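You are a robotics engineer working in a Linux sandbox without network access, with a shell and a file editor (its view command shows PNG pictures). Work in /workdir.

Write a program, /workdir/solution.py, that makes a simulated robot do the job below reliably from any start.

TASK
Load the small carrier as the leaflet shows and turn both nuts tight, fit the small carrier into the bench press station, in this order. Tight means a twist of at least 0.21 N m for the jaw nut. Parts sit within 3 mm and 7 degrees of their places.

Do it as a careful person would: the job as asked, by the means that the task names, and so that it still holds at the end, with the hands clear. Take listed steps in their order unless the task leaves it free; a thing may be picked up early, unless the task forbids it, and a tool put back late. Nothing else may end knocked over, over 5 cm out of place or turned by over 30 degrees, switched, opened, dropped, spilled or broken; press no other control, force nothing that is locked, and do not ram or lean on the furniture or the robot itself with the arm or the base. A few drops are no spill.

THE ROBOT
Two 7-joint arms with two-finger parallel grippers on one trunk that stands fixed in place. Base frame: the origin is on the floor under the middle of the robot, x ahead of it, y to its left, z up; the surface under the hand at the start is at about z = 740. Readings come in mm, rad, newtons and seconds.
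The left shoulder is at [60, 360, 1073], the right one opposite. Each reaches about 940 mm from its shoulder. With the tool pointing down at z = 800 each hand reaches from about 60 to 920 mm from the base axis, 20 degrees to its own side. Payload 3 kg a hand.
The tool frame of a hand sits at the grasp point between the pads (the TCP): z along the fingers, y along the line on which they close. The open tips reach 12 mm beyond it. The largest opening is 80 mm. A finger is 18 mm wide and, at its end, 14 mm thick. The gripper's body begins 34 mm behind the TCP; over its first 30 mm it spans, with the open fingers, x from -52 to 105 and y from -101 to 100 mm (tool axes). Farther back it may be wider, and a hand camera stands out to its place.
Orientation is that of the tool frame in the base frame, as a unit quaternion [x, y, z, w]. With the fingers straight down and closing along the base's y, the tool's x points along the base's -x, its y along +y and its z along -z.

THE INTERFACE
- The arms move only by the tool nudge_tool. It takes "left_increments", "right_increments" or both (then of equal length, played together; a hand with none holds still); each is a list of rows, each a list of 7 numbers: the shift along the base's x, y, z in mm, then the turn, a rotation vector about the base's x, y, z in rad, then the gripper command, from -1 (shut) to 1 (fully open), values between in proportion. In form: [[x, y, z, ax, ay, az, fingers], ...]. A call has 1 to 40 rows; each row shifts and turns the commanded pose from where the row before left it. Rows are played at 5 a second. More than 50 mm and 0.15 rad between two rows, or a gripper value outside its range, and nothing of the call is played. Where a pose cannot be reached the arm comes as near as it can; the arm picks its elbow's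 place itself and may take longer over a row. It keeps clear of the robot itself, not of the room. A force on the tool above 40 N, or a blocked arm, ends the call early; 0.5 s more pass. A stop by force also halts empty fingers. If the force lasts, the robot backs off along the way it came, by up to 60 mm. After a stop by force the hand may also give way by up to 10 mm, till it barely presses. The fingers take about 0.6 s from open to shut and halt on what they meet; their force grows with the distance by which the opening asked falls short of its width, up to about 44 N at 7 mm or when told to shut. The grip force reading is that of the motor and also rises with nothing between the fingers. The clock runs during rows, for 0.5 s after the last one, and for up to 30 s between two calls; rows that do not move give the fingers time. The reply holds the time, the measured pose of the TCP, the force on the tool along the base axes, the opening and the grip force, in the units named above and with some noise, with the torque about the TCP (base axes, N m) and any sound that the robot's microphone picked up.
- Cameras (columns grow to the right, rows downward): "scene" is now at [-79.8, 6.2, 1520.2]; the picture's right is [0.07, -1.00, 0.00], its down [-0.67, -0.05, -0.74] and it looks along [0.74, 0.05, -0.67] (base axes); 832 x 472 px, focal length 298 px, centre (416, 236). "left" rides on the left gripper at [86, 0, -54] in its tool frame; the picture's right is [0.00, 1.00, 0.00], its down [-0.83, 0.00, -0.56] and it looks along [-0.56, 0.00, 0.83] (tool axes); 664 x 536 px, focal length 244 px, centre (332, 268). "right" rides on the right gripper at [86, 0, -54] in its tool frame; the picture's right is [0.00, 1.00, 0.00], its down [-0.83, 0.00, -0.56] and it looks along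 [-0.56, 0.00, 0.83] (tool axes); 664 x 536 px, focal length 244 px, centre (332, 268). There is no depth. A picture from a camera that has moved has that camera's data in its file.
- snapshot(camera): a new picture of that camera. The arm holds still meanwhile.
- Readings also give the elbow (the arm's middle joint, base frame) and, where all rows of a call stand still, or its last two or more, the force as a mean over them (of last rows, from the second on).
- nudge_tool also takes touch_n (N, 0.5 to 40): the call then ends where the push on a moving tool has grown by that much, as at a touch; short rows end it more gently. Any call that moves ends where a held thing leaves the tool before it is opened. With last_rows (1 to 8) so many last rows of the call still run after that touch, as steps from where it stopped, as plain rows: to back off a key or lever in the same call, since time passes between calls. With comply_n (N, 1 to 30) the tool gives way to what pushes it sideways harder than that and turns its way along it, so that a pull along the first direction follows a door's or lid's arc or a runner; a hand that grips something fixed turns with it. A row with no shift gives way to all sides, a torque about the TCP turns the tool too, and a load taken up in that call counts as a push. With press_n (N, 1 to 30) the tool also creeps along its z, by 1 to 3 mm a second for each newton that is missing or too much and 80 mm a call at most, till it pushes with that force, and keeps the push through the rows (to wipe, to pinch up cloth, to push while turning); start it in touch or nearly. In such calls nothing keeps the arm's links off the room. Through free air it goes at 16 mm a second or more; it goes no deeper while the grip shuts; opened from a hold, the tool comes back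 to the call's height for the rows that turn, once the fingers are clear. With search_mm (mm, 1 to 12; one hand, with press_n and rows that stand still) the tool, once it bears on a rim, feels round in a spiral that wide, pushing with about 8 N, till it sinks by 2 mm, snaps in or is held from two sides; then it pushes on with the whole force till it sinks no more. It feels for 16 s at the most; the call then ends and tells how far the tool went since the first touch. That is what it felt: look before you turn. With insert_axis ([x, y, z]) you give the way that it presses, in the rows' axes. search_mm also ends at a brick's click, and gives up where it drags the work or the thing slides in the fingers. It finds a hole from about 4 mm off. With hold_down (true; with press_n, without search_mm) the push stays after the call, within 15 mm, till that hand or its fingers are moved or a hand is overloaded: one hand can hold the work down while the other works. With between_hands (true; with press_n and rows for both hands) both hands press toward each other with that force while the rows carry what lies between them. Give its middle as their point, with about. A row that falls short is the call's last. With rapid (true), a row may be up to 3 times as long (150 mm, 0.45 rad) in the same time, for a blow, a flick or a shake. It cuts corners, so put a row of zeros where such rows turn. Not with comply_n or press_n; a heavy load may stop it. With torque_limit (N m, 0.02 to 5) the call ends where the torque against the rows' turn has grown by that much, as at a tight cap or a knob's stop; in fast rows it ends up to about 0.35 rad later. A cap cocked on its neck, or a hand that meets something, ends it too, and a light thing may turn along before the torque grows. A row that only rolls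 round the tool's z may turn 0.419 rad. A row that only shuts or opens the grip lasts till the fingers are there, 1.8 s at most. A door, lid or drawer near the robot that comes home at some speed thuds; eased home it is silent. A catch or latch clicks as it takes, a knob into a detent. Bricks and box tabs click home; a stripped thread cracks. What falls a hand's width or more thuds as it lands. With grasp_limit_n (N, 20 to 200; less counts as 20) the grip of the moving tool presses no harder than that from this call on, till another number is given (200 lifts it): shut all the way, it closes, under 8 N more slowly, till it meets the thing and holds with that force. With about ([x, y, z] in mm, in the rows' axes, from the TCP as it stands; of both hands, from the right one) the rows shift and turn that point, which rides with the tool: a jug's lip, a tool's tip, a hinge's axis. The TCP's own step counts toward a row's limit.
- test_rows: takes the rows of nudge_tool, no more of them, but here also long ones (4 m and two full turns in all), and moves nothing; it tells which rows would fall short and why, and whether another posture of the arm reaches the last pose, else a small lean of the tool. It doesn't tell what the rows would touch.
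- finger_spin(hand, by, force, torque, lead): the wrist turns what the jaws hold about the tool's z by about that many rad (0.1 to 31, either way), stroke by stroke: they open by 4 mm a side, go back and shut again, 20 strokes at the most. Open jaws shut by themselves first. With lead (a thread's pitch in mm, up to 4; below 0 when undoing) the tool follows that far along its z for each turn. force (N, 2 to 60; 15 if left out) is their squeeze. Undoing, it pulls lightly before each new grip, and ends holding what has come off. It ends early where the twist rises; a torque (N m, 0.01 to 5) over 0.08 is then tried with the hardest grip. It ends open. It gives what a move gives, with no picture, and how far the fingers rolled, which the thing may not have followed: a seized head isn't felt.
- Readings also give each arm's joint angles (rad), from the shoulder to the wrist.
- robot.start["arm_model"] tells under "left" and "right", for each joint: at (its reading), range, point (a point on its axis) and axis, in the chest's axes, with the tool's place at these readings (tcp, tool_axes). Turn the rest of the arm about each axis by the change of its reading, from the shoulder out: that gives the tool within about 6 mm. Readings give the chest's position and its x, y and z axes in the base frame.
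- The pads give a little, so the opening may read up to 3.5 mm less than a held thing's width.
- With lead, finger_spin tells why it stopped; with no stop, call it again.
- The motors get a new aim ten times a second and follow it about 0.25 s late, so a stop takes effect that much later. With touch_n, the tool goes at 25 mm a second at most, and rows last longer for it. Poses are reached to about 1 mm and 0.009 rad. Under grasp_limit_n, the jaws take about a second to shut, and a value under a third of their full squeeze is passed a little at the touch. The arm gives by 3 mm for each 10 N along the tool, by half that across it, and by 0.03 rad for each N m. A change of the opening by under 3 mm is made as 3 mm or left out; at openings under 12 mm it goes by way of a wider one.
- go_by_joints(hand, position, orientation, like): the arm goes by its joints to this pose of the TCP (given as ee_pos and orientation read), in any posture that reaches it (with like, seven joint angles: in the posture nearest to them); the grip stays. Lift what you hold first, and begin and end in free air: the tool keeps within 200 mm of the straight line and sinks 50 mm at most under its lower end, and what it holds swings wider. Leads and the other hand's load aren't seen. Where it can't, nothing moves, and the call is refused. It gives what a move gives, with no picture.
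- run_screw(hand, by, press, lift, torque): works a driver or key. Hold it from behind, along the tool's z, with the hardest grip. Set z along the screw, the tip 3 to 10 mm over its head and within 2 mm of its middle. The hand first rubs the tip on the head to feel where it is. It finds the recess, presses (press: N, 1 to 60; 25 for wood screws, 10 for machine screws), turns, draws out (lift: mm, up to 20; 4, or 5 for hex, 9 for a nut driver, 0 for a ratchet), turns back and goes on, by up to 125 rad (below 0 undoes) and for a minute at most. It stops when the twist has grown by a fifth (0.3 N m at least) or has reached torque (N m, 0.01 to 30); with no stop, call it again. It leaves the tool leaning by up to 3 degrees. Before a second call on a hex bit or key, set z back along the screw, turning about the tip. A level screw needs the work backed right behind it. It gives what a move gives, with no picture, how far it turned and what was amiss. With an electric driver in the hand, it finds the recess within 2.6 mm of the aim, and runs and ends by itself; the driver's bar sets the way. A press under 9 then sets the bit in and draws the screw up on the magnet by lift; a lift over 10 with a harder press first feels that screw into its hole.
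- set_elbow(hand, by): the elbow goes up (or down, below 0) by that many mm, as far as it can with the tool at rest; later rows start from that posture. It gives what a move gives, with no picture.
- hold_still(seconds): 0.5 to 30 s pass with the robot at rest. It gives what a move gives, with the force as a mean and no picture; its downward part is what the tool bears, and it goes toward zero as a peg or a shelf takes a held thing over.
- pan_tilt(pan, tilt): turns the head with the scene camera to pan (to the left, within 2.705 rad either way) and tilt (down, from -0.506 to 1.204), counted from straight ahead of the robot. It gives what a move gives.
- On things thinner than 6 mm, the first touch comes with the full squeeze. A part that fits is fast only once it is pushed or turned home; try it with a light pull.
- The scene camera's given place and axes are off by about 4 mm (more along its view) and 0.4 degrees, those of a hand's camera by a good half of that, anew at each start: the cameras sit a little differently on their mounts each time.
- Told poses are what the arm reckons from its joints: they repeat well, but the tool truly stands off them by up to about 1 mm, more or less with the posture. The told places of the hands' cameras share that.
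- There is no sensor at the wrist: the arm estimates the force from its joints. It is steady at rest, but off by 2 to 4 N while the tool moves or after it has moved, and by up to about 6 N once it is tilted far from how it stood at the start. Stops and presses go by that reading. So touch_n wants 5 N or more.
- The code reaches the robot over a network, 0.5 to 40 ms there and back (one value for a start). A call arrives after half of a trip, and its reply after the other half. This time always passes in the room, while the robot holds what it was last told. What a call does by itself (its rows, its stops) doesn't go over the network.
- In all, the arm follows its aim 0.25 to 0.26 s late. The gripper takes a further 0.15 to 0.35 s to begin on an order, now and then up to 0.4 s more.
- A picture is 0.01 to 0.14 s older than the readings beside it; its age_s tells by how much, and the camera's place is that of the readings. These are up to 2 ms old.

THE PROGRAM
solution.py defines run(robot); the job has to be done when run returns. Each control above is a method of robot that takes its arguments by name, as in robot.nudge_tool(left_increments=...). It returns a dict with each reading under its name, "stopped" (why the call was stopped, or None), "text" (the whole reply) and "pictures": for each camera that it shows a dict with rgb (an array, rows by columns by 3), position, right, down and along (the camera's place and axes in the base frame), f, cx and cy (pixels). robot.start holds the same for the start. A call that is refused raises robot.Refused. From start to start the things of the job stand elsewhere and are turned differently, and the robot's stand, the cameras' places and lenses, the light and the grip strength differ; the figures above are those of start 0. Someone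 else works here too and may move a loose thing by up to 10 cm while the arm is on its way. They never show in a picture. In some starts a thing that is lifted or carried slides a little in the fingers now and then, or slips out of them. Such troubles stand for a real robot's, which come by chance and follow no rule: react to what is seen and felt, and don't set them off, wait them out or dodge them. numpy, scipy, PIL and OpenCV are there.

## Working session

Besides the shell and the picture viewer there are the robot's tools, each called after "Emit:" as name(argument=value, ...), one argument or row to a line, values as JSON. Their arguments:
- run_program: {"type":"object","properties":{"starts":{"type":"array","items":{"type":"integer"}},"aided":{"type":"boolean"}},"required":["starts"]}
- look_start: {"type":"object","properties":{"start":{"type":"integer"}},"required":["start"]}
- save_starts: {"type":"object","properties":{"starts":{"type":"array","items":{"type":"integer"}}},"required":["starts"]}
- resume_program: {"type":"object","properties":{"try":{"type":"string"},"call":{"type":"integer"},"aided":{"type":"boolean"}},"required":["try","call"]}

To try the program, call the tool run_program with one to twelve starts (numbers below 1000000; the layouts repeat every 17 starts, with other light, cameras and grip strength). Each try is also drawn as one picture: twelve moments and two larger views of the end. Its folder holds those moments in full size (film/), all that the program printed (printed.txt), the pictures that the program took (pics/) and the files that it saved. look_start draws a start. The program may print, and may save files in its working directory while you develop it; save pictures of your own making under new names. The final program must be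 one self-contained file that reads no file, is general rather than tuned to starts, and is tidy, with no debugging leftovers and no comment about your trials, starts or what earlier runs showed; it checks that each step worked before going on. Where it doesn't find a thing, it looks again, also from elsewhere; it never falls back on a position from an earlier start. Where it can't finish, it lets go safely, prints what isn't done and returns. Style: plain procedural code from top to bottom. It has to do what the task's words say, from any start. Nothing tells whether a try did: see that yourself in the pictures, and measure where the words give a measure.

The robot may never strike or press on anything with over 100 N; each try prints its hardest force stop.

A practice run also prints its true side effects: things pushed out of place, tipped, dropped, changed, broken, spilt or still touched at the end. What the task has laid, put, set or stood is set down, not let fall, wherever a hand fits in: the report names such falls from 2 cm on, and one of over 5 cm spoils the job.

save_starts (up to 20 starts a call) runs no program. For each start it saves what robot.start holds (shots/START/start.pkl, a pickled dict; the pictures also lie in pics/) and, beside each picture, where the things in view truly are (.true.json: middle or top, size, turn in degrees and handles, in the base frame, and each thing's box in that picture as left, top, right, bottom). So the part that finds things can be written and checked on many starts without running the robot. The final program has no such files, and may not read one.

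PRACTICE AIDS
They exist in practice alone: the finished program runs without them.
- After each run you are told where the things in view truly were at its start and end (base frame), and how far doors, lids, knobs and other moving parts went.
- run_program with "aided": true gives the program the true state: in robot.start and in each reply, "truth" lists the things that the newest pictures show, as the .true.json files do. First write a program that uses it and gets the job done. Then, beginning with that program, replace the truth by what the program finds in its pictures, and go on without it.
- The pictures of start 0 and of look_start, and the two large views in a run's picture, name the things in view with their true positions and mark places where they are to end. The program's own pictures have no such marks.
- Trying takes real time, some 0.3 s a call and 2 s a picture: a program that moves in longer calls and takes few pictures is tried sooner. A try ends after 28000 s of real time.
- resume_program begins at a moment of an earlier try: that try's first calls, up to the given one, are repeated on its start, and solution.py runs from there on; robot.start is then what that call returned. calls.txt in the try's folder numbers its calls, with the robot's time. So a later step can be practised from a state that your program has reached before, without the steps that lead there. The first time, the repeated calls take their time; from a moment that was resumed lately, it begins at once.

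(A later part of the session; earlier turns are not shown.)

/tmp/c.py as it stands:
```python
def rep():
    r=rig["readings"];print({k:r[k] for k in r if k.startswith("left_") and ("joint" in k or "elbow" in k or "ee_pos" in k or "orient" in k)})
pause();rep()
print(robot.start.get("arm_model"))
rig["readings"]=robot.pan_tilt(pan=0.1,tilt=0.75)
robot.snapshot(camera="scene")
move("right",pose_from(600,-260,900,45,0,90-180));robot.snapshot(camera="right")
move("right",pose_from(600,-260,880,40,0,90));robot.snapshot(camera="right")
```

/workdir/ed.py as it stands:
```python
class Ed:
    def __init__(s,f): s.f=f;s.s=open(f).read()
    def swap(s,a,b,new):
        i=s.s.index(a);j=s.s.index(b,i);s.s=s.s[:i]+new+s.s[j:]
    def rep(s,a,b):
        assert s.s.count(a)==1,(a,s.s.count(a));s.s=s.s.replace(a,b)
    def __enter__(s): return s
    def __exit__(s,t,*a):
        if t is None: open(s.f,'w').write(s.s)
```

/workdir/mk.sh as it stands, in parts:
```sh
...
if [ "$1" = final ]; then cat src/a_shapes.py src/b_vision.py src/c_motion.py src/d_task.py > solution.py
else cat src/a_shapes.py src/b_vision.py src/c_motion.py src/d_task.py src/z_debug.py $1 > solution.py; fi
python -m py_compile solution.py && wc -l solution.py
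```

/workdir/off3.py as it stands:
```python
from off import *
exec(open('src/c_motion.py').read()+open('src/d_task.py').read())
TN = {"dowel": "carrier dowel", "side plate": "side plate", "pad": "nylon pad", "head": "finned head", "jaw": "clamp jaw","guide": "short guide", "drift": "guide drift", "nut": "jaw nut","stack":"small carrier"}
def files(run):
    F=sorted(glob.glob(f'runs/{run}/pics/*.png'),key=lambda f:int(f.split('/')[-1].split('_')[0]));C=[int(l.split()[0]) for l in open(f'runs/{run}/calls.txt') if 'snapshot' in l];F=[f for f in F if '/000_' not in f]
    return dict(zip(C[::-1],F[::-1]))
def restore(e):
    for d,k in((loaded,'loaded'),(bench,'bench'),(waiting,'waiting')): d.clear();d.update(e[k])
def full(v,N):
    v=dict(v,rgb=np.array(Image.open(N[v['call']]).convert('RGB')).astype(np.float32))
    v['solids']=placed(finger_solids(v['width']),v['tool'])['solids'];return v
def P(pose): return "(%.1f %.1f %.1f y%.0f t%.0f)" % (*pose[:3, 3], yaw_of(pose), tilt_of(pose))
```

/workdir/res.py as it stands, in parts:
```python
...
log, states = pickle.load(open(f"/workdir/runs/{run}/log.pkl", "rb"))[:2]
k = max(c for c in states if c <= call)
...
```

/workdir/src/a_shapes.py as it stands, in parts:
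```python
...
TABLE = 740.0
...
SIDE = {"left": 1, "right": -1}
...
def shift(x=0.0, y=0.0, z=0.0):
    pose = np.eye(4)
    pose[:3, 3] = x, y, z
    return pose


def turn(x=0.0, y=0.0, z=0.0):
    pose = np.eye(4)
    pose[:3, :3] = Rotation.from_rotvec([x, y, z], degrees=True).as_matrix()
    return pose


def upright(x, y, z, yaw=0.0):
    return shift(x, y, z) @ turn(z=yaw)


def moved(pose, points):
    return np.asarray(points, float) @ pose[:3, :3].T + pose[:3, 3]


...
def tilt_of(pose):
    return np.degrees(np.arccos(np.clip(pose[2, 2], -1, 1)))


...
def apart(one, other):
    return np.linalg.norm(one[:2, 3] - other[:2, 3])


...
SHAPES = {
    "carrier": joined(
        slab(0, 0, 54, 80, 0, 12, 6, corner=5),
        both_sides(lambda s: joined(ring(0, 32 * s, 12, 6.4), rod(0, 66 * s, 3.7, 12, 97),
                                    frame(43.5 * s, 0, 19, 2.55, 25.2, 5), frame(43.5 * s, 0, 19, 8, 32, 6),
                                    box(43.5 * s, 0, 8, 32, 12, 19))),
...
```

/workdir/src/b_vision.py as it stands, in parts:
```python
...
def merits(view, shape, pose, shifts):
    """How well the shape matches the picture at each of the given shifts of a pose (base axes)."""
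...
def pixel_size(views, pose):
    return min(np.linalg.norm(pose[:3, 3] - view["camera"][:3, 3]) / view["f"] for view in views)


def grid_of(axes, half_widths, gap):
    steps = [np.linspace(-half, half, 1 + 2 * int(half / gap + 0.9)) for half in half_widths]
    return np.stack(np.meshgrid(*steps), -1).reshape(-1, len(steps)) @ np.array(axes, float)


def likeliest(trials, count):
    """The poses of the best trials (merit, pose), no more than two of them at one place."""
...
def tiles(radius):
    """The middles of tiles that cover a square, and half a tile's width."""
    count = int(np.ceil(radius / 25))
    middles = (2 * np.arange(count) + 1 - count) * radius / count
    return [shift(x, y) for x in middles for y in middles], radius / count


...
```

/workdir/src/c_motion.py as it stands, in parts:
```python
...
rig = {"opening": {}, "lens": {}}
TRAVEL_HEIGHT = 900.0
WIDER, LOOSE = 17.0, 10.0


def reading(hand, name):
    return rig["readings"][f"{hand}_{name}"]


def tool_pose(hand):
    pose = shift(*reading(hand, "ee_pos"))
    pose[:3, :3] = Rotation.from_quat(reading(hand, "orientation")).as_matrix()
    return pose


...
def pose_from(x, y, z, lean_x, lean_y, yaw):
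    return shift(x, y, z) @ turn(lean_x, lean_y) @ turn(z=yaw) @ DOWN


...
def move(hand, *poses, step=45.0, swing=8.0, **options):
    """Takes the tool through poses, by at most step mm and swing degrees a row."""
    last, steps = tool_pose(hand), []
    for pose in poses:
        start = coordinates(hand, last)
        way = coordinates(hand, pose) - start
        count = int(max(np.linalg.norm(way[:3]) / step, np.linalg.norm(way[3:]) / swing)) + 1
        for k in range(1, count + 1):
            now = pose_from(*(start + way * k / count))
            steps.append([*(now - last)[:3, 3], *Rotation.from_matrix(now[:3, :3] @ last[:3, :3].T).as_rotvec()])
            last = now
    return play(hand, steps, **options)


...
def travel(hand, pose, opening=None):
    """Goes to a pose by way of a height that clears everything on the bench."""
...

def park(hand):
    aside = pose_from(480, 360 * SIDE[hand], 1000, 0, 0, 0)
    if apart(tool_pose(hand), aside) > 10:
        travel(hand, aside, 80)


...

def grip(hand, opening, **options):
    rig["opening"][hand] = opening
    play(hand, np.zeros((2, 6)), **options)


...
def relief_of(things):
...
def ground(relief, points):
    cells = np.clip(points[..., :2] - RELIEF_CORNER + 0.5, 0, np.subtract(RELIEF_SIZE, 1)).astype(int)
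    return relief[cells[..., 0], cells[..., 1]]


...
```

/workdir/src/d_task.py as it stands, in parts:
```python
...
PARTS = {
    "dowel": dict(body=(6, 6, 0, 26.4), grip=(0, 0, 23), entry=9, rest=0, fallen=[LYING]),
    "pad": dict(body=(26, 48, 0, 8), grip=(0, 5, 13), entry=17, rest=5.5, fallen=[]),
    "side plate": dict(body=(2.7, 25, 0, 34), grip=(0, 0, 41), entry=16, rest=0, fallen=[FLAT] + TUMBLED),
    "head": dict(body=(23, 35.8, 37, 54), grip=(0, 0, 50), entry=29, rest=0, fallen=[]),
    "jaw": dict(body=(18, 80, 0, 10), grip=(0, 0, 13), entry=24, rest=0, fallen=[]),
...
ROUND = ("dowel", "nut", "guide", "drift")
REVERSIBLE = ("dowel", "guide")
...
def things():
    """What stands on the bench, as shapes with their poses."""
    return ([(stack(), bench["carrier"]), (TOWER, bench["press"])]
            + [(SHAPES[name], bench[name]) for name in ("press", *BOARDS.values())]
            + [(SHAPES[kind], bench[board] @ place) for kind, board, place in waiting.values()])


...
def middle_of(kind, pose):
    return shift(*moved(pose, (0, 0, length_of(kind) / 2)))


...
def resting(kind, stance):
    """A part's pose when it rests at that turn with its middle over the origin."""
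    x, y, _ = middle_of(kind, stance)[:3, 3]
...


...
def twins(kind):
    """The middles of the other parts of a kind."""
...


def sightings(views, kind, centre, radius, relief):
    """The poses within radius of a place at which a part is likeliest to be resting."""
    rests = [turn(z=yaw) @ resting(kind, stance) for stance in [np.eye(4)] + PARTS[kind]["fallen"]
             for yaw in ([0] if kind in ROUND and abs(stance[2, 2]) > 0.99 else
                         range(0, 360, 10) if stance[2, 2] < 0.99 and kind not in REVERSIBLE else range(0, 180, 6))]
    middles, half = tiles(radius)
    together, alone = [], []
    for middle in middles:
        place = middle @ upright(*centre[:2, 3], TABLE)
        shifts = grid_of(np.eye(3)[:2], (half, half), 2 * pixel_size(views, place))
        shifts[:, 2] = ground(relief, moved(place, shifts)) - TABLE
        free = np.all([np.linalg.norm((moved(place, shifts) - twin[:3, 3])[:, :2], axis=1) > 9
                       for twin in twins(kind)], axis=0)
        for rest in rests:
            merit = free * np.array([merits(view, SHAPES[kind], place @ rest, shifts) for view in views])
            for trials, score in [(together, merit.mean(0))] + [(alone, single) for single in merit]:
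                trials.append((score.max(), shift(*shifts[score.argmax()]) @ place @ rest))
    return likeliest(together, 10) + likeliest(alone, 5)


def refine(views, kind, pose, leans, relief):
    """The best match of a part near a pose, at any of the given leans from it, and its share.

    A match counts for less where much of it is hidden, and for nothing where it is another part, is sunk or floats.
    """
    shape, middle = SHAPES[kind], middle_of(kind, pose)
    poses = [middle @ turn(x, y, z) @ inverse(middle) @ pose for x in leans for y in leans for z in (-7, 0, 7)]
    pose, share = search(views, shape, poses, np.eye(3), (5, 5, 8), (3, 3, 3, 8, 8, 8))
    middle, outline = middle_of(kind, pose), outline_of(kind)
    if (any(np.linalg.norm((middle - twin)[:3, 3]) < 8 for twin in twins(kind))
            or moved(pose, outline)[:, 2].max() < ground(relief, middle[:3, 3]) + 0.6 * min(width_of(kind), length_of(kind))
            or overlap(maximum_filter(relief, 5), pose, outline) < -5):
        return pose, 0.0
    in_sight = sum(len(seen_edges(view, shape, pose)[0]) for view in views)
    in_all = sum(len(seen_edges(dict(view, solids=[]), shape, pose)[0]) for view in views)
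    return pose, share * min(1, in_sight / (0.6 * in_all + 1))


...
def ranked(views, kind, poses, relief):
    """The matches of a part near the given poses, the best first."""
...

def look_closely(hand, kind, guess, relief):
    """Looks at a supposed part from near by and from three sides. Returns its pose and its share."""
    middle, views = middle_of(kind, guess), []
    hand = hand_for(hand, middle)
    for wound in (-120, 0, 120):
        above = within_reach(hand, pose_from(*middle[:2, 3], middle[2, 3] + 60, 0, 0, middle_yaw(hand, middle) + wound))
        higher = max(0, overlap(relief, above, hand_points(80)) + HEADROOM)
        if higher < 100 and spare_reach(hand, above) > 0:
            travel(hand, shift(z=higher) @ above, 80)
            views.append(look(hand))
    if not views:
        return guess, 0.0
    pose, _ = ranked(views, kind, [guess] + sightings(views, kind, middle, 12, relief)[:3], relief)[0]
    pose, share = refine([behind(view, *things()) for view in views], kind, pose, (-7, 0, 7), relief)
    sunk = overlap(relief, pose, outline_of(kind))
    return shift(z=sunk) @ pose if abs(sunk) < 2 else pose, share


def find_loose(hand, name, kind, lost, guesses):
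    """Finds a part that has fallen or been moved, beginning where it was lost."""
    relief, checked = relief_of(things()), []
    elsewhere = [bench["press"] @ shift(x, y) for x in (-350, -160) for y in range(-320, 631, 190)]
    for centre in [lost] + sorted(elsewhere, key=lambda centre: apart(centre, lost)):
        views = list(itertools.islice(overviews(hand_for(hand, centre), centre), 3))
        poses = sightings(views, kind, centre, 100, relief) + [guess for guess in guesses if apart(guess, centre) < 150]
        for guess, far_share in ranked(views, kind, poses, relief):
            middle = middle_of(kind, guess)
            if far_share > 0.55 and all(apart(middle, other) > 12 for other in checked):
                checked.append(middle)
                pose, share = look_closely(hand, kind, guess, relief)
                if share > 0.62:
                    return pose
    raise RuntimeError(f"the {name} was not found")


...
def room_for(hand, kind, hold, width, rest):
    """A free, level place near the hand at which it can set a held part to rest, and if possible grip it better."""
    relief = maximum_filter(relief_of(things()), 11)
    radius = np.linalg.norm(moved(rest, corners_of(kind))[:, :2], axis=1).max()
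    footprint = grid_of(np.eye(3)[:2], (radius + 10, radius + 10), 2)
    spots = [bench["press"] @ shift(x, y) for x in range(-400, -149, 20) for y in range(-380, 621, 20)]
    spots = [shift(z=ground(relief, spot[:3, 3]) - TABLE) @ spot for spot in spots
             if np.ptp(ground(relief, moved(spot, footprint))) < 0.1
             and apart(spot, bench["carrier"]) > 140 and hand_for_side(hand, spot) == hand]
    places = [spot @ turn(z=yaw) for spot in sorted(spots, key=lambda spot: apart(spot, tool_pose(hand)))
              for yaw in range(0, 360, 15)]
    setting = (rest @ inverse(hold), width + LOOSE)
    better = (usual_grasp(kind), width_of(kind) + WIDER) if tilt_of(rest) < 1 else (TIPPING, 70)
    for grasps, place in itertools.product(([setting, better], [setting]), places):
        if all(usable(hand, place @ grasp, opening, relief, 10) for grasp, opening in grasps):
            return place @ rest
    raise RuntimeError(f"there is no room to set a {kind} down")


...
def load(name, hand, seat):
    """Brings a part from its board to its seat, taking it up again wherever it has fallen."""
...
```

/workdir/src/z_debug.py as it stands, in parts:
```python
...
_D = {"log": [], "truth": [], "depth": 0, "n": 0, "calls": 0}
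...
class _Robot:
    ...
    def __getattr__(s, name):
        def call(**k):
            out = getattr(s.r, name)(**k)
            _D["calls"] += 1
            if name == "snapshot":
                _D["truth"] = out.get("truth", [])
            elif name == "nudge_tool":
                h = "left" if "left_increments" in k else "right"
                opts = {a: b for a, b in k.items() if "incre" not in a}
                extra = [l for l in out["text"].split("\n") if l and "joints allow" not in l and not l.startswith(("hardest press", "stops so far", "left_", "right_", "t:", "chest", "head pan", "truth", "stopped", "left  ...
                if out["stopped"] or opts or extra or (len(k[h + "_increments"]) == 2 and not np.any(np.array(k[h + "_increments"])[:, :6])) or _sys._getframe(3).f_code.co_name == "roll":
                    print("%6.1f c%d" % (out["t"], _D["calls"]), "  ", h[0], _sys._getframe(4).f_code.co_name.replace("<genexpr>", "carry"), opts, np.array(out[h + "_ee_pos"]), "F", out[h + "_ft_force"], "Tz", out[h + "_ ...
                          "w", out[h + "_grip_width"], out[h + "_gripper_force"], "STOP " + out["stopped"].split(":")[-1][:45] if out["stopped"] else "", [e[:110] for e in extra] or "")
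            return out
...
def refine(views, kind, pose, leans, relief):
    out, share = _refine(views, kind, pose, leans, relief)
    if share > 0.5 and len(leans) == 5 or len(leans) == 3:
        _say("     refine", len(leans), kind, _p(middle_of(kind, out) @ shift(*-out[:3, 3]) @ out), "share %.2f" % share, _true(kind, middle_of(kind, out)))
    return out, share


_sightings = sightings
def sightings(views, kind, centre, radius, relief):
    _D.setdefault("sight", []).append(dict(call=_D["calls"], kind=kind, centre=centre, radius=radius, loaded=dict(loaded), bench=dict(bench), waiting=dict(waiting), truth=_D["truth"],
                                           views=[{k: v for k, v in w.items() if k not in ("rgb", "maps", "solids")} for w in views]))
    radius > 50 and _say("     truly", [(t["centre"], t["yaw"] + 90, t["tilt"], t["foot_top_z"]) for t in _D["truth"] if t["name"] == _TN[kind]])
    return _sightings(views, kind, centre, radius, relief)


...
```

```bash
cd /workdir; ./pl.sh 029_start5 -s | cut -c1-150 | grep -v "STOP the torque" | head -90; ./pl.sh 029_start36 -s | cut -c1-150 | tail -n +12; python - <<'EOF'
import pickle,numpy as np
np.set_printoptions(precision=2,suppress=True,linewidth=170)
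L=pickle.load(open('/workdir/runs/029_start5/log.pkl','rb'))[0];last=-99
for e in L:
    if e['call']>last+60: last=e['call'];r=e['r'];print(last,np.array(r['left_joint angles']),np.array(r['left_elbow']).round(),np.array(r['right_joint angles']),np.array(r['right_elbow']).round())
EOF
```

```text
 16.9 c13 == slide_carrier
 35.0 c26 == load left dowel left
 48.4 c35 !! INJECTED DROP dowel [638.9, 463.9, 787.3]
 50.5 c37 == put_on_bench left
 91.8 c59 refine 3 dowel (638.4 464.0 756.3 y-6.8 t0.8) share 0.88 | true-est [-0.4 1. ] z [744.0, 770.0] yaw -25.0 tilt 0
 123.7 c76 == load right dowel left
 138.1 c85 !! INJECTED DROP dowel [656.6, 504.9, 789.9]
 140.1 c87 == put_on_bench left
 181.1 c109 refine 3 dowel (657.7 505.3 756.0 y142.0 t0.6) share 0.91 | true-est [-0.7 0.7] z [744.0, 770.0] yaw -25.0 tilt 0
 209.6 c126 == load nylon pad left
 228.2 c136 !! INJECTED DROP pad [749.0, 130.5, 779.4]
 230.7 c138 == put_on_bench left
 281.3 c160 refine 3 pad (748.8 175.8 743.2 y170.0 t0.3) share 0.96 | true-est [0.2 1.2] z [740.0, 748.0] yaw -10.0 tilt 0
 314.6 c178 == load far side plate left
 330.3 c188 !! INJECTED DROP side plate [681.2, 110.9, 816.7]
 332.4 c190 == put_on_bench left
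 387.7 c212 refine 3 side plate (678.1 150.9 774.3 y-5.7 t0.5) share 0.88 | true-est [-0.1 1.1] z [752.0, 798.0] yaw -5.0 tilt 0
 387.7 c212 grasp [678.2 150.8 780.3 -0. -0. -5.7] in part [-0. 0. 28.2] z [ 0. 0. -1.] y [0. 1. 0.] w 50
 414.8 c229 == load near side plate left
 443.2 c249 == load finned head left
 458.5 c259 !! INJECTED DROP head [788.5, 339.8, 815.0]
 461.3 c261 == put_on_bench left
 512.7 c283 refine 3 head (798.4 385.9 779.6 y166.9 t0.1) share 0.84 | true-est [-0.4 1.1] z [754.0, 808.0] yaw -13.0 tilt 0
 543.7 c300 == load clamp jaw right
 574.3 c321 == load left nut right
 587.6 c330 !! INJECTED DROP nut [731.3, -184.8, 789.4]
 589.6 c332 == put_on_bench right
 642.2 c354 refine 3 nut (731.8 -183.6 769.6 y-14.7 t179.6) share 0.72 | true-est [0.2 0.6] z [758.0, 773.0] yaw 23.0 tilt 0
 642.2 c354 grasp [ 734.2 -190.6 772.9 49.2 16.9 -70.8] in part [3.2 6.6 5.7] z [-0.3 -0.7 0.6] y [ 0.9 -0.4 0. ] w 30
 662.6 c358 == put_on_bench right
 726.4 c390 refine 3 nut (594.5 -315.7 746.3 y-162.9 t1.6) share 0.93 | true-est [0.5 0.7] z [740.0, 755.0] yaw 32.0 tilt 0
 757.1 c407 == load right nut right
 770.9 c417 !! INJECTED DROP nut [670.7, -44.8, 827.9]
 772.9 c419 == put_on_bench right
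 835.1 c444 refine 3 nut (680.6 -66.3 764.3 y-116.7 t1.9) share 0.91 | true-est [0.4 1.3] z [758.0, 773.0] yaw 16.0 tilt 0
 862.1 c461 == tighten_nuts
 862.1 c461 == slide_carrier
1193.5 c675 == load left guide right
1207.9 c685 !! INJECTED DROP guide [634.0, -110.4, 800.7]
1209.9 c687 == put_on_bench right
1266.9 c713 refine 3 guide (634.3 -108.9 763.4 y-143.3 t0.7) share 0.83 | true-est [0.7 0.9] z [744.0, 784.0] yaw 23.0 tilt 0
1295.1 c730 == load right guide right
1309.3 c740 !! INJECTED DROP guide [646.0, -63.1, 808.8]
1311.9 c742 == put_on_bench right
1366.0 c767 refine 3 guide (649.7 -104.6 777.1 y0.0 t0.4) share 0.92 | true-est [0.3 0.6] z [758.0, 798.0] yaw 18.0 tilt 0
1402.0 c784 == load left drift right
1416.5 c793 r carry {} [643.8 40.3 880.8] F [3.1, -0.5, 0.2] Tz -0.12 w 18.9 0.1 ['heard: thud']
1418.0 c794 !! INJECTED DROP drift [643.9, 40.2, 880.6]
1420.1 c796 == put_on_bench right
1482.6 c821 refine 3 drift (658.9 -49.8 747.2 y117.2 t89.9) share 0.82 | true-est [0.1 0.8] z [737.0, 759.0] yaw 27.0 tilt 90
1482.6 c821 grasp [658.9 -49.8 752.4 0.1 -0.1 117.2] in part [ 0. 4.7 16.5] z [-0. -1. 0.] y [-0. -0. -1.] w 33.0
1497.1 c825 == put_on_bench right
1565.2 c852 refine 3 drift (659.5 -53.0 747.4 y117.1 t89.9) share 0.78 | true-est [0.5 1. ] z [737.0, 759.0] yaw 27.0 tilt 90
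1565.2 c852 grasp [658. -50.1 759.2 31.2 15.9 -62.9] in part [ 3.3 11.5 16.5] z [ 0.6 -0.8 -0. ] y [-0. -0. 1.] w 33.0
1584.7 c856 == put_on_bench right
1651.2 c888 refine 3 drift (739.5 -114.2 765.2 y30.2 t89.0) share 0.85 | true-est [0.5 0.2] z [756.0, 776.0] yaw -60.0 tilt 90
1651.2 c888 grasp [ 746.4 -125.9 773.2 38. 22.1 -59.8] in part [-0. 7.2 30.2] z [ 0. -0.7 -0.7] y [ 1. 0. -0.] w 15.4
1687.2 c905 == load right drift right
1701.4 c914 !! INJECTED DROP drift [686.0, -231.4, 797.4]
1703.4 c916 == put_on_bench right
1751.5 c938 refine 3 drift (685.8 -230.8 760.4 y-164.3 t0.4) share 0.93 | true-est [0.2 0.8] z [745.0, 778.0] yaw 23.0 tilt 0
1782.8 c955 == fit_into_press
1782.8 c955 == slide_carrier
1812.0 c972 == nose_onto_bed
1829.9 c981 == nose_onto_bed
1847.8 c990 == nose_onto_bed
1866.1 c999 == nose_onto_bed
1883.7 c1008 == nose_onto_bed
1901.1 c1017 == nose_onto_bed
1918.9 c1026 == nose_onto_bed
1936.3 c1035 == nose_onto_bed
1955.1 c1044 == nose_onto_bed
Stopped: the carrier does not go home in the press. Not done: fitting into the press.
1968.9 c1050 == wind_up
1972.0 c1051 RETURNED
 286.7 c166 !! INJECTED DROP side plate [682.0, 214.9, 816.8]
 288.7 c168 == put_on_bench left
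 350.4 c193 refine 3 side plate (680.5 268.8 772.8 y5.1 t16.9) share 0.85 | true-est [-0.5 -0.8] z [744.0, 802.0] yaw 5.0 tilt 17
 350.4 c193 grasp [679.9 273.9 790. -16.8 -1.7 -84.9] in part [ 0. 0. 41.] z [ 0. -0. -1.] y [ 1. 0. -0.] w 5.4
 381.4 c210 == load near side plate left
 397.1 c220 !! INJECTED DROP side plate [612.9, 151.3, 845.8]
 399.4 c222 == put_on_bench left
 460.5 c247 refine 3 side plate (600.1 171.1 754.3 y-169.9 t94.9) share 0.89 | true-est [-0.1 -0.1] z [741.0, 768.0] yaw -14.0 tilt 95
 460.5 c247 grasp [604. 191.7 758.1 -18.6 -1. 77.6] in part [-11.3 -18. 23. ] z [ 1. -0.1 0. ] y [0. 0. 1.] w 46.0
 473.8 c251 == put_on_bench left
 553.2 c286 refine 3 side plate (740.7 270.8 756.4 y-89.3 t90.0) share 0.89 | true-est [ 0.3 -0.8] z [754.0, 759.0] yaw 90.0 tilt 90
 553.2 c286 grasp [740.7 269.4 768.8 52. 0.5 -89.3] in part [-12.1 -0. 24.4] z [ 0.6 -0. -0.8] y [-0. 1. -0.] w 50
 570.4 c290 == put_on_bench left
Stopped: row 1 steps farther than a row can; nothing moved. Not done: loading the stack, tightening the nuts, loading the guides and drifts, fitting i
 572.6 c291 == wind_up
 586.2 c295 RETURNED
3 [ 0.08 -0.41  0.12  2.38  0.05  1.17  0.17] [   8.  354. 1395.] [ 0.46  0.57 -0.26  1.48  0.2   1.35  0.17] [ 283. -272. 1295.]
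68 [ 0.4   0.67 -0.01  1.9   0.01  0.57 -0.83] [ 300.  259. 1270.] [ 0.37 -0.3  -0.37  2.58 -0.14  0.85  0.11] [  51. -395. 1398.]
129 [ 0.18  0.8  -0.13  1.6   0.14  0.75 -2.02] [ 342.  320. 1233.] [ 0.37 -0.3  -0.36  2.58 -0.14  0.85  0.11] [  51. -395. 1398.]
194 [ 0.84  0.47 -0.48  1.7   0.31  1.28  0.25] [ 227.  231. 1322.] [ 0.36 -0.3  -0.36  2.58 -0.14  0.85  0.1 ] [  51. -395. 1398.]
265 [ 0.56  0.62 -0.77  1.58  0.39  1.36 -0.29] [ 287.  284. 1295.] [ 0.36 -0.3  -0.36  2.58 -0.14  0.85  0.1 ] [  51. -394. 1398.]
336 [ 0.74 -0.38 -0.73  2.57 -0.33  0.88  0.25] [  52.  442. 1389.] [ 0.58  0.63 -0.36  1.4   0.28  1.39  0.17] [ 285. -249. 1282.]
399 [ 0.73 -0.38 -0.73  2.57 -0.32  0.88  0.25] [  52.  440. 1389.] [ 0.85  1.   -0.21  1.07  0.19  1.09 -0.93] [ 277. -139. 1176.]
461 [ 0.73 -0.38 -0.72  2.57 -0.32  0.88  0.24] [  52.  440. 1390.] [ 0.79  0.69 -0.25  1.61  0.2   0.87 -1.11] [ 259. -188. 1266.]
526 [ 1.55  0.9  -1.01  2.4  -0.94 -0.39  1.88] [ 137.   86. 1234.] [ 0.33  0.75  0.3   1.6  -0.28  0.83 -3.24] [ 310. -248. 1251.]
593 [ 1.54  0.9  -1.01  2.41 -0.93 -0.39  1.87] [ 137.   87. 1235.] [ 0.59  0.99  0.23  1.07 -0.21  1.1  -3.32] [ 306. -173. 1180.]
659 [ 1.54  0.9  -1.01  2.41 -0.92 -0.4   1.86] [ 137.   87. 1234.] [ 0.56  0.98  0.26  1.09 -0.24  1.09 -3.3 ] [ 308. -177. 1181.]
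722 [ 1.22 -0.73 -1.17  2.52 -0.76  1.09  0.58] [  68.  561. 1330.] [ 0.72  0.82 -0.06  1.35  0.05  0.98 -0.92] [ 279. -174. 1228.]
784 [ 1.22 -0.73 -1.17  2.52 -0.76  1.1   0.58] [  68.  562. 1330.] [ 0.6   0.76  0.05  1.49 -0.04  0.9  -0.92] [ 286. -201. 1247.]
861 [ 1.22 -0.72 -1.17  2.52 -0.75  1.09  0.57] [  67.  559. 1332.] [-0.01  0.97  0.44  1.45 -0.5   0.74 -3.06] [ 363. -326. 1190.]
947 [ 1.21 -0.71 -1.16  2.53 -0.74  1.08  0.56] [  67.  556. 1334.] [ 0.37  0.77  0.34  1.48 -0.29  0.94 -0.79] [ 307. -235. 1247.]
1008 [ 2.59 -1.36 -1.62  1.6  -1.44  1.47  1.05] [ 367.  453. 1135.] [-0.05 -0.29  0.05  2.58  0.02  0.85 -0.02] [  49. -355. 1399.]
```

```bash
cd /workdir && python - <<'EOF'
from ed import Ed
with Ed('src/c_motion.py') as e:
    e.swap('def park(hand)','def grip(','''def twisted(hand):
    """How far the upper arm has drifted round its own axis, in rad."""
    return abs(reading(hand, "joint angles")[2])


def park(hand):
    """Takes an empty hand aside, and there brings its arm back to a plain posture."""
    aside = pose_from(480, 360 * SIDE[hand], 1000, 0, 0, 0)
    if apart(tool_pose(hand), aside) > 10:
        travel(hand, aside, 80)
    if twisted(hand) > 0.3:
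        rig["readings"] = rig["robot"].go_by_joints(
            hand=hand, position=aside[:3, 3].tolist(), orientation=[0, 1, 0, 0], like=PLAIN_POSTURE)


def make_way_for(hand):
    park("left" if hand == "right" else "right")
    if twisted(hand) > 0.7:
        park(hand)


''')
    e.rep("WIDER, LOOSE = 17.0, 10.0\n","WIDER, LOOSE = 17.0, 10.0\nPLAIN_POSTURE = [0, -0.3, 0, 2.58, 0, 0.85, 0]\n")
    e.rep("count = int(max(np.linalg.norm(way[:3]) / step, np.linalg.norm(way[3:]) / swing)) + 1\n        for k","count = int(max(np.linalg.norm(way[:3]) / step, (np.linalg.norm(way[3:5]) + abs(way[5])) / swing)) + 1\n        for k")
with Ed('src/d_task.py') as e:
    e.swap('def sightings','def refine','''def sightings(views, kind, centre, radius, relief, count):
    """For each way in which a part can rest, the poses within radius of a place at which that is likeliest."""
    middles, half = tiles(radius)
    poses = []
    for stance in [np.eye(4)] + PARTS[kind]["fallen"]:
        on_end = abs(stance[2, 2]) > 0.99
        yaws = [0] if on_end and kind in ROUND else range(0, 180, 6) if on_end or kind in REVERSIBLE else range(0, 360, 10)
        together, alone = [], []
        for middle in middles:
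            place = middle @ upright(*centre[:2, 3], TABLE)
            shifts = grid_of(np.eye(3)[:2], (half, half), 2 * pixel_size(views, place))
            shifts[:, 2] = ground(relief, moved(place, shifts)) - TABLE
            free = np.all([np.linalg.norm((moved(place, shifts) - twin[:3, 3])[:, :2], axis=1) > 9
                           for twin in twins(kind)], axis=0)
            for pose in [place @ turn(z=yaw) @ resting(kind, stance) for yaw in yaws]:
                merit = free * np.array([merits(view, SHAPES[kind], pose, shifts) for view in views])
                for trials, score in [(together, merit.mean(0))] + [(alone, single) for single in merit]:
                    trials.append((score.max(), shift(*shifts[score.argmax()]) @ pose))
        poses += likeliest(together, count) + likeliest(alone, count // 2)
    return poses


''')
    e.rep("sightings(views, kind, middle, 12, relief)[:3]","sightings(views, kind, middle, 12, relief, 1)")
    e.rep('''        poses = sightings(views, kind, centre, 100, relief) + [guess for guess in guesses if apart(guess, centre) < 150]
''','''        poses = sightings(views, kind, centre, 100, relief, max(3, 10 - 4 * len(PARTS[kind]["fallen"])))
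        poses += [guess for guess in guesses if apart(guess, centre) < 150]
''')
    e.rep("for x in range(-400, -149, 20) for y in range(-380, 621, 20)]","for x in range(-390, -149, 20) for y in range(-360, 601, 20)]")
with Ed('src/z_debug.py') as e:
    e.rep("def sightings(views, kind, centre, radius, relief):","def sightings(views, kind, centre, radius, relief, count):")
    e.rep("_sightings(views, kind, centre, radius, relief)\n","_sightings(views, kind, centre, radius, relief, count)\n")
    e.rep("if share > 0.5 and len(leans) == 5 or len(leans) == 3:","if len(leans) == 3:")
    e.rep('''            elif name == "nudge_tool":''','''            elif name == "go_by_joints":
                print("%6.1f c%d" % (out["t"], _D["calls"]), "  by joints", k["hand"], np.array(rig["readings"][k["hand"] + "_joint angles"]), np.array(out[k["hand"] + "_joint angles"]), out["stopped"] or "")
            elif name == "nudge_tool":''')
EOF
cat > u9.py <<'EOF'
from off3 import *
import sys
cases=[(r[5:],i) for r in sorted(glob.glob(sys.argv[2])) for i,g in enumerate(pickle.load(open(r+'/log.pkl','rb'))[2] or [])]
for run,i in cases[int(sys.argv[1])::2]:
    G=pickle.load(open(f'runs/{run}/log.pkl','rb'))[2];N=files(run);g=G[i];restore(g);kind=g['kind'];rad=g.get('radius',100)
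    if len(sys.argv)>3 and kind not in sys.argv[3]: continue
    views=[full(v,N) for v in g['views']];relief=relief_of(things());t0=time.time()
    poses=sightings(views,kind,g['centre'],rad,relief,1 if rad<50 else max(3, 10 - 4 * len(PARTS[kind]["fallen"])))
    T=[t for t in g['truth'] if t['name']==TN[kind]];shown=[];txt=''
    for p,s in ranked(views,kind,poses,relief):
        m=middle_of(kind,p)[:3,3]
        if s<0.5 or any(np.linalg.norm(m-o)<12 for o in shown): continue
        shown.append(m);t=min(T,key=lambda t:np.linalg.norm(m-t['centre']));d=np.linalg.norm(m-t['centre'])
        txt+=' | %.2f t%.0f '%(s,tilt_of(p))+('TRUE %.1f t%d'%(d,t['tilt']) if d<8 else 'false')
    print(run,g['call'],kind,rad,'%.0fs'%(time.time()-t0),txt,flush=True)
EOF
(OMP_NUM_THREADS=1 python u9.py 0 'runs/029_start5' "nut drift guide" > /tmp/o0 2>&1 &  OMP_NUM_THREADS=1 python u9.py 1 'runs/029_start5' "nut drift guide" > /tmp/o1 2>&1; wait); cat /tmp/o0 /tmp/o1 | cut -c1-200; printf 'fit_into_press()\npark("left")\n' > /tmp/c.py; ./res.py 029_start5 955 /tmp/c.py
```

```text
029_start5 345 nut 100 27s  | 0.87 t32 TRUE 4.8 t0
029_start5 381 nut 100 27s  | 0.99 t0 TRUE 2.9 t0
029_start5 435 nut 100 26s  | 0.99 t1 TRUE 3.0 t0 | 0.54 t34 false
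029_start5 704 guide 100 14s  | 0.78 t1 TRUE 4.9 t0 | 0.62 t70 false
029_start5 758 guide 100 13s  | 0.89 t1 TRUE 2.5 t0 | 0.76 t62 false
029_start5 812 drift 100 16s  | 0.84 t89 TRUE 2.9 t90 | 0.71 t86 false
029_start5 843 drift 100 17s  | 0.90 t89 TRUE 3.3 t90 | 0.80 t91 false | 0.73 t144 false | 0.58 t22 false
029_start5 879 drift 100 17s  | 0.91 t92 TRUE 2.4 t90 | 0.77 t90 false | 0.74 t140 false
029_start5 929 drift 100 17s  | 0.97 t3 TRUE 2.4 t0 | 0.84 t179 false
029_start5 354 nut 12 9s  | 0.72 t179 TRUE 4.8 t0
029_start5 390 nut 12 9s  | 0.92 t2 TRUE 1.1 t0
029_start5 444 nut 12 9s  | 0.91 t0 TRUE 1.6 t0
029_start5 713 guide 12 3s 
029_start5 767 guide 12 3s  | 0.92 t0 TRUE 1.1 t0
029_start5 821 drift 12 6s  | 0.80 t89 TRUE 1.2 t90
029_start5 852 drift 12 6s  | 0.79 t90 TRUE 1.3 t90
029_start5 888 drift 12 6s  | 0.85 t89 TRUE 1.0 t90
029_start5 938 drift 12 7s  | 0.78 t179 false
1677 solution.py
state at 955 slide_carrier [] loaded ['left dowel', 'right dowel', 'nylon pad', 'far side plate', 'near side plate', 'finned head', 'clamp jaw', 'left nut', 'right nut', 'left guide', 'right guide', 'left drift', 'right drift'] {'left': 80, 'right': 25.4}
```

Emit:
resume_program(
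  try="029_start5",
  call=955,
)

```text
start 5: the program ran to its end; ended at 1878 s after 46 calls; force stops 0; side effects: none; picture: runs/030_start5/film.png
truly, at the start (base frame, mm): small carrier middle [723.0, 83.0, 789.0], turned -92.0 degrees; carrier dowel middle [657.0, 506.0, 757.0], turned -115.0 degrees; side plate middle [701.0, 458.0, 767.0], turned -115.0 degrees; carrier dowel middle [638.0, 465.0, 757.0], turned -115.0 degrees; side plate middle [659.0, 367.0, 767.0], turned -115.0 degrees; nylon pad middle [749.0, 312.0, 758.0], turned -115.0 degrees; finned head middle [801.0, 425.0, 781.0], turned -115.0 degrees; clamp jaw middle [778.0, -120.0, 763.0], turned -67.0 degrees; short guide middle [635.0, -108.0, 764.0], turned -67.0 degrees; guide drift middle [669.0, -190.0, 761.0], turned -67.0 degrees; short guide middle [652.0, -149.0, 764.0], turned -67.0 degrees; guide drift middle [687.0, -230.0, 761.0], turned -67.0 degrees; jaw nut middle [701.0, -109.0, 765.0], turned -67.0 degrees; jaw nut middle [732.0, -183.0, 765.0], turned -67.0 degrees; bench press station top [910.0, 90.0, 770.0], turned -90.0 degrees; jaw board middle [721.0, -144.0, 752.0], turned -67.0 degrees
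truly, at the end (base frame, mm): small carrier middle [910.0, 88.0, 819.0], turned -90.0 degrees; side plate middle [916.0, 88.0, 796.0], turned -90.0 degrees; finned head middle [960.0, 88.0, 817.0], turned 90.0 degrees; clamp jaw middle [960.0, 88.0, 849.0], turned -90.0 degrees; short guide middle [960.0, 106.0, 850.0], turned -104.0 degrees; guide drift middle [960.0, 106.0, 873.0], turned -46.0 degrees; short guide middle [960.0, 70.0, 850.0], turned 108.0 degrees; guide drift middle [960.0, 70.0, 873.0], turned -83.0 degrees; jaw nut middle [960.0, 22.0, 861.0], turned 160.0 degrees; jaw nut middle [960.0, 154.0, 861.0], turned -122.0 degrees; bench press station top [910.0, 90.0, 770.0], turned -90.0 degrees; head board middle [721.0, 394.0, 747.0], turned -115.0 degrees; jaw board middle [721.0, -144.0, 752.0], turned -67.0 degrees
1782.8 c955 == fit_into_press
1782.8 c955 == slide_carrier
1789.8 c957   by joints left [ 1.2 -0.7 -1.2  2.5 -0.7  1.1  0.6] [-0.  -0.3  0.   2.6 -0.   0.8 -0. ] 
1793.7 c960   #960 follow_carrier stack (636.3 85.8 739.4 y0.7 t0.2) share 0.86 
1797.6 c962    l take_hold {'touch_n': 8} [529.2  84.5 763.9] F [-1.0, -0.2, 0.0] Tz 0.07 w 55.9 0.1  
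1799.1 c963    l take_hold {} [529.3  84.7 764. ] F [-2.5, 1.2, 0.4] Tz 0.23 w 28.1 34.9  
1804.3 c965    l slide_carrier {} [691.4  86.1 764.4] F [-1.4, -0.3, -1.8] Tz -0.05 w 55.9 0.0  
1807.8 c969   #969 follow_carrier stack (796.7 86.0 739.7 y0.5 t0.2) share 0.82 
1809.8 c970 == see_at_press
1812.3 c973   #973 see_at_press stack (796.6 85.3 740.2 y0.6 t0.3) share 0.89 
1812.3 c973   #973 see_at_press press (961.8 87.7 739.5 y0.2 t0.0) share 0.96 
1812.3 c973 == nose_onto_bed
1822.9 c975    l nose_onto_bed {'touch_n': 6} [797.   86.6 826.2] F [-2.1, 1.0, -0.1] Tz -0.04 w 54.1 0.0 STOP  the force on the tool changed by as much as  
1825.4 c977    l nose_onto_bed {} [797.3  86.4 827.5] F [1.5, -0.2, 0.0] Tz -0.13 w 35.9 35.1  
1834.2 c980    l nose_onto_bed {'touch_n': 12} [844.9  88.  853.8] F [-3.9, 0.8, -10.3] Tz 0.16 w 35.9 35.3  
1836.5 c981    l nose_onto_bed {} [843.8  88.4 853.9] F [-1.9, -0.1, -1.4] Tz 0.09 w 53.8 0.0  
1838.0 c982 == see_at_press
1842.8 c985   #985 see_at_press stack (858.6 87.1 764.9 y0.1 t10.0) share 0.82 
1842.8 c985   #985 see_at_press press (960.4 88.0 739.4 y0.1 t0.0) share 0.91 
1842.8 c985 == push_home
1852.3 c988    l push_home {'touch_n': 8} [749.4  87.2 770.6] F [-1.6, -0.6, -1.8] Tz 0.02 w 52.0 0.1  
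1853.8 c989    l push_home {} [749.4  87.6 770.5] F [-1.4, -0.3, -1.0] Tz -0.01 w 28.1 34.9  
1861.8 c991    l push_home {'touch_n': 17} [855.1  88.3 795.3] F [-7.2, 2.0, -3.9] Tz -0.27 w 28.1 34.8 STOP  the force on the tool changed by as much as  
1865.7 c995    l push_home {} [852.8  88.  795.3] F [-2.0, -1.4, -1.2] Tz 0.01 w 52.0 0.0  
1867.4 c996 == see_at_press
1869.9 c999   #999 see_at_press stack (959.9 86.3 769.5 y0.5 t0.2) share 0.89 
1869.9 c999   #999 see_at_press press (960.3 88.0 739.3 y0.1 t0.0) share 0.99 
1878.5 c1001   by joints left [-0.4 -0.3  0.4  2.6  0.2  0.9 -0.1] [ 0.  -0.3  0.   2.6 -0.   0.8 -0. ] 
1878.5 c1001 RETURNED
```

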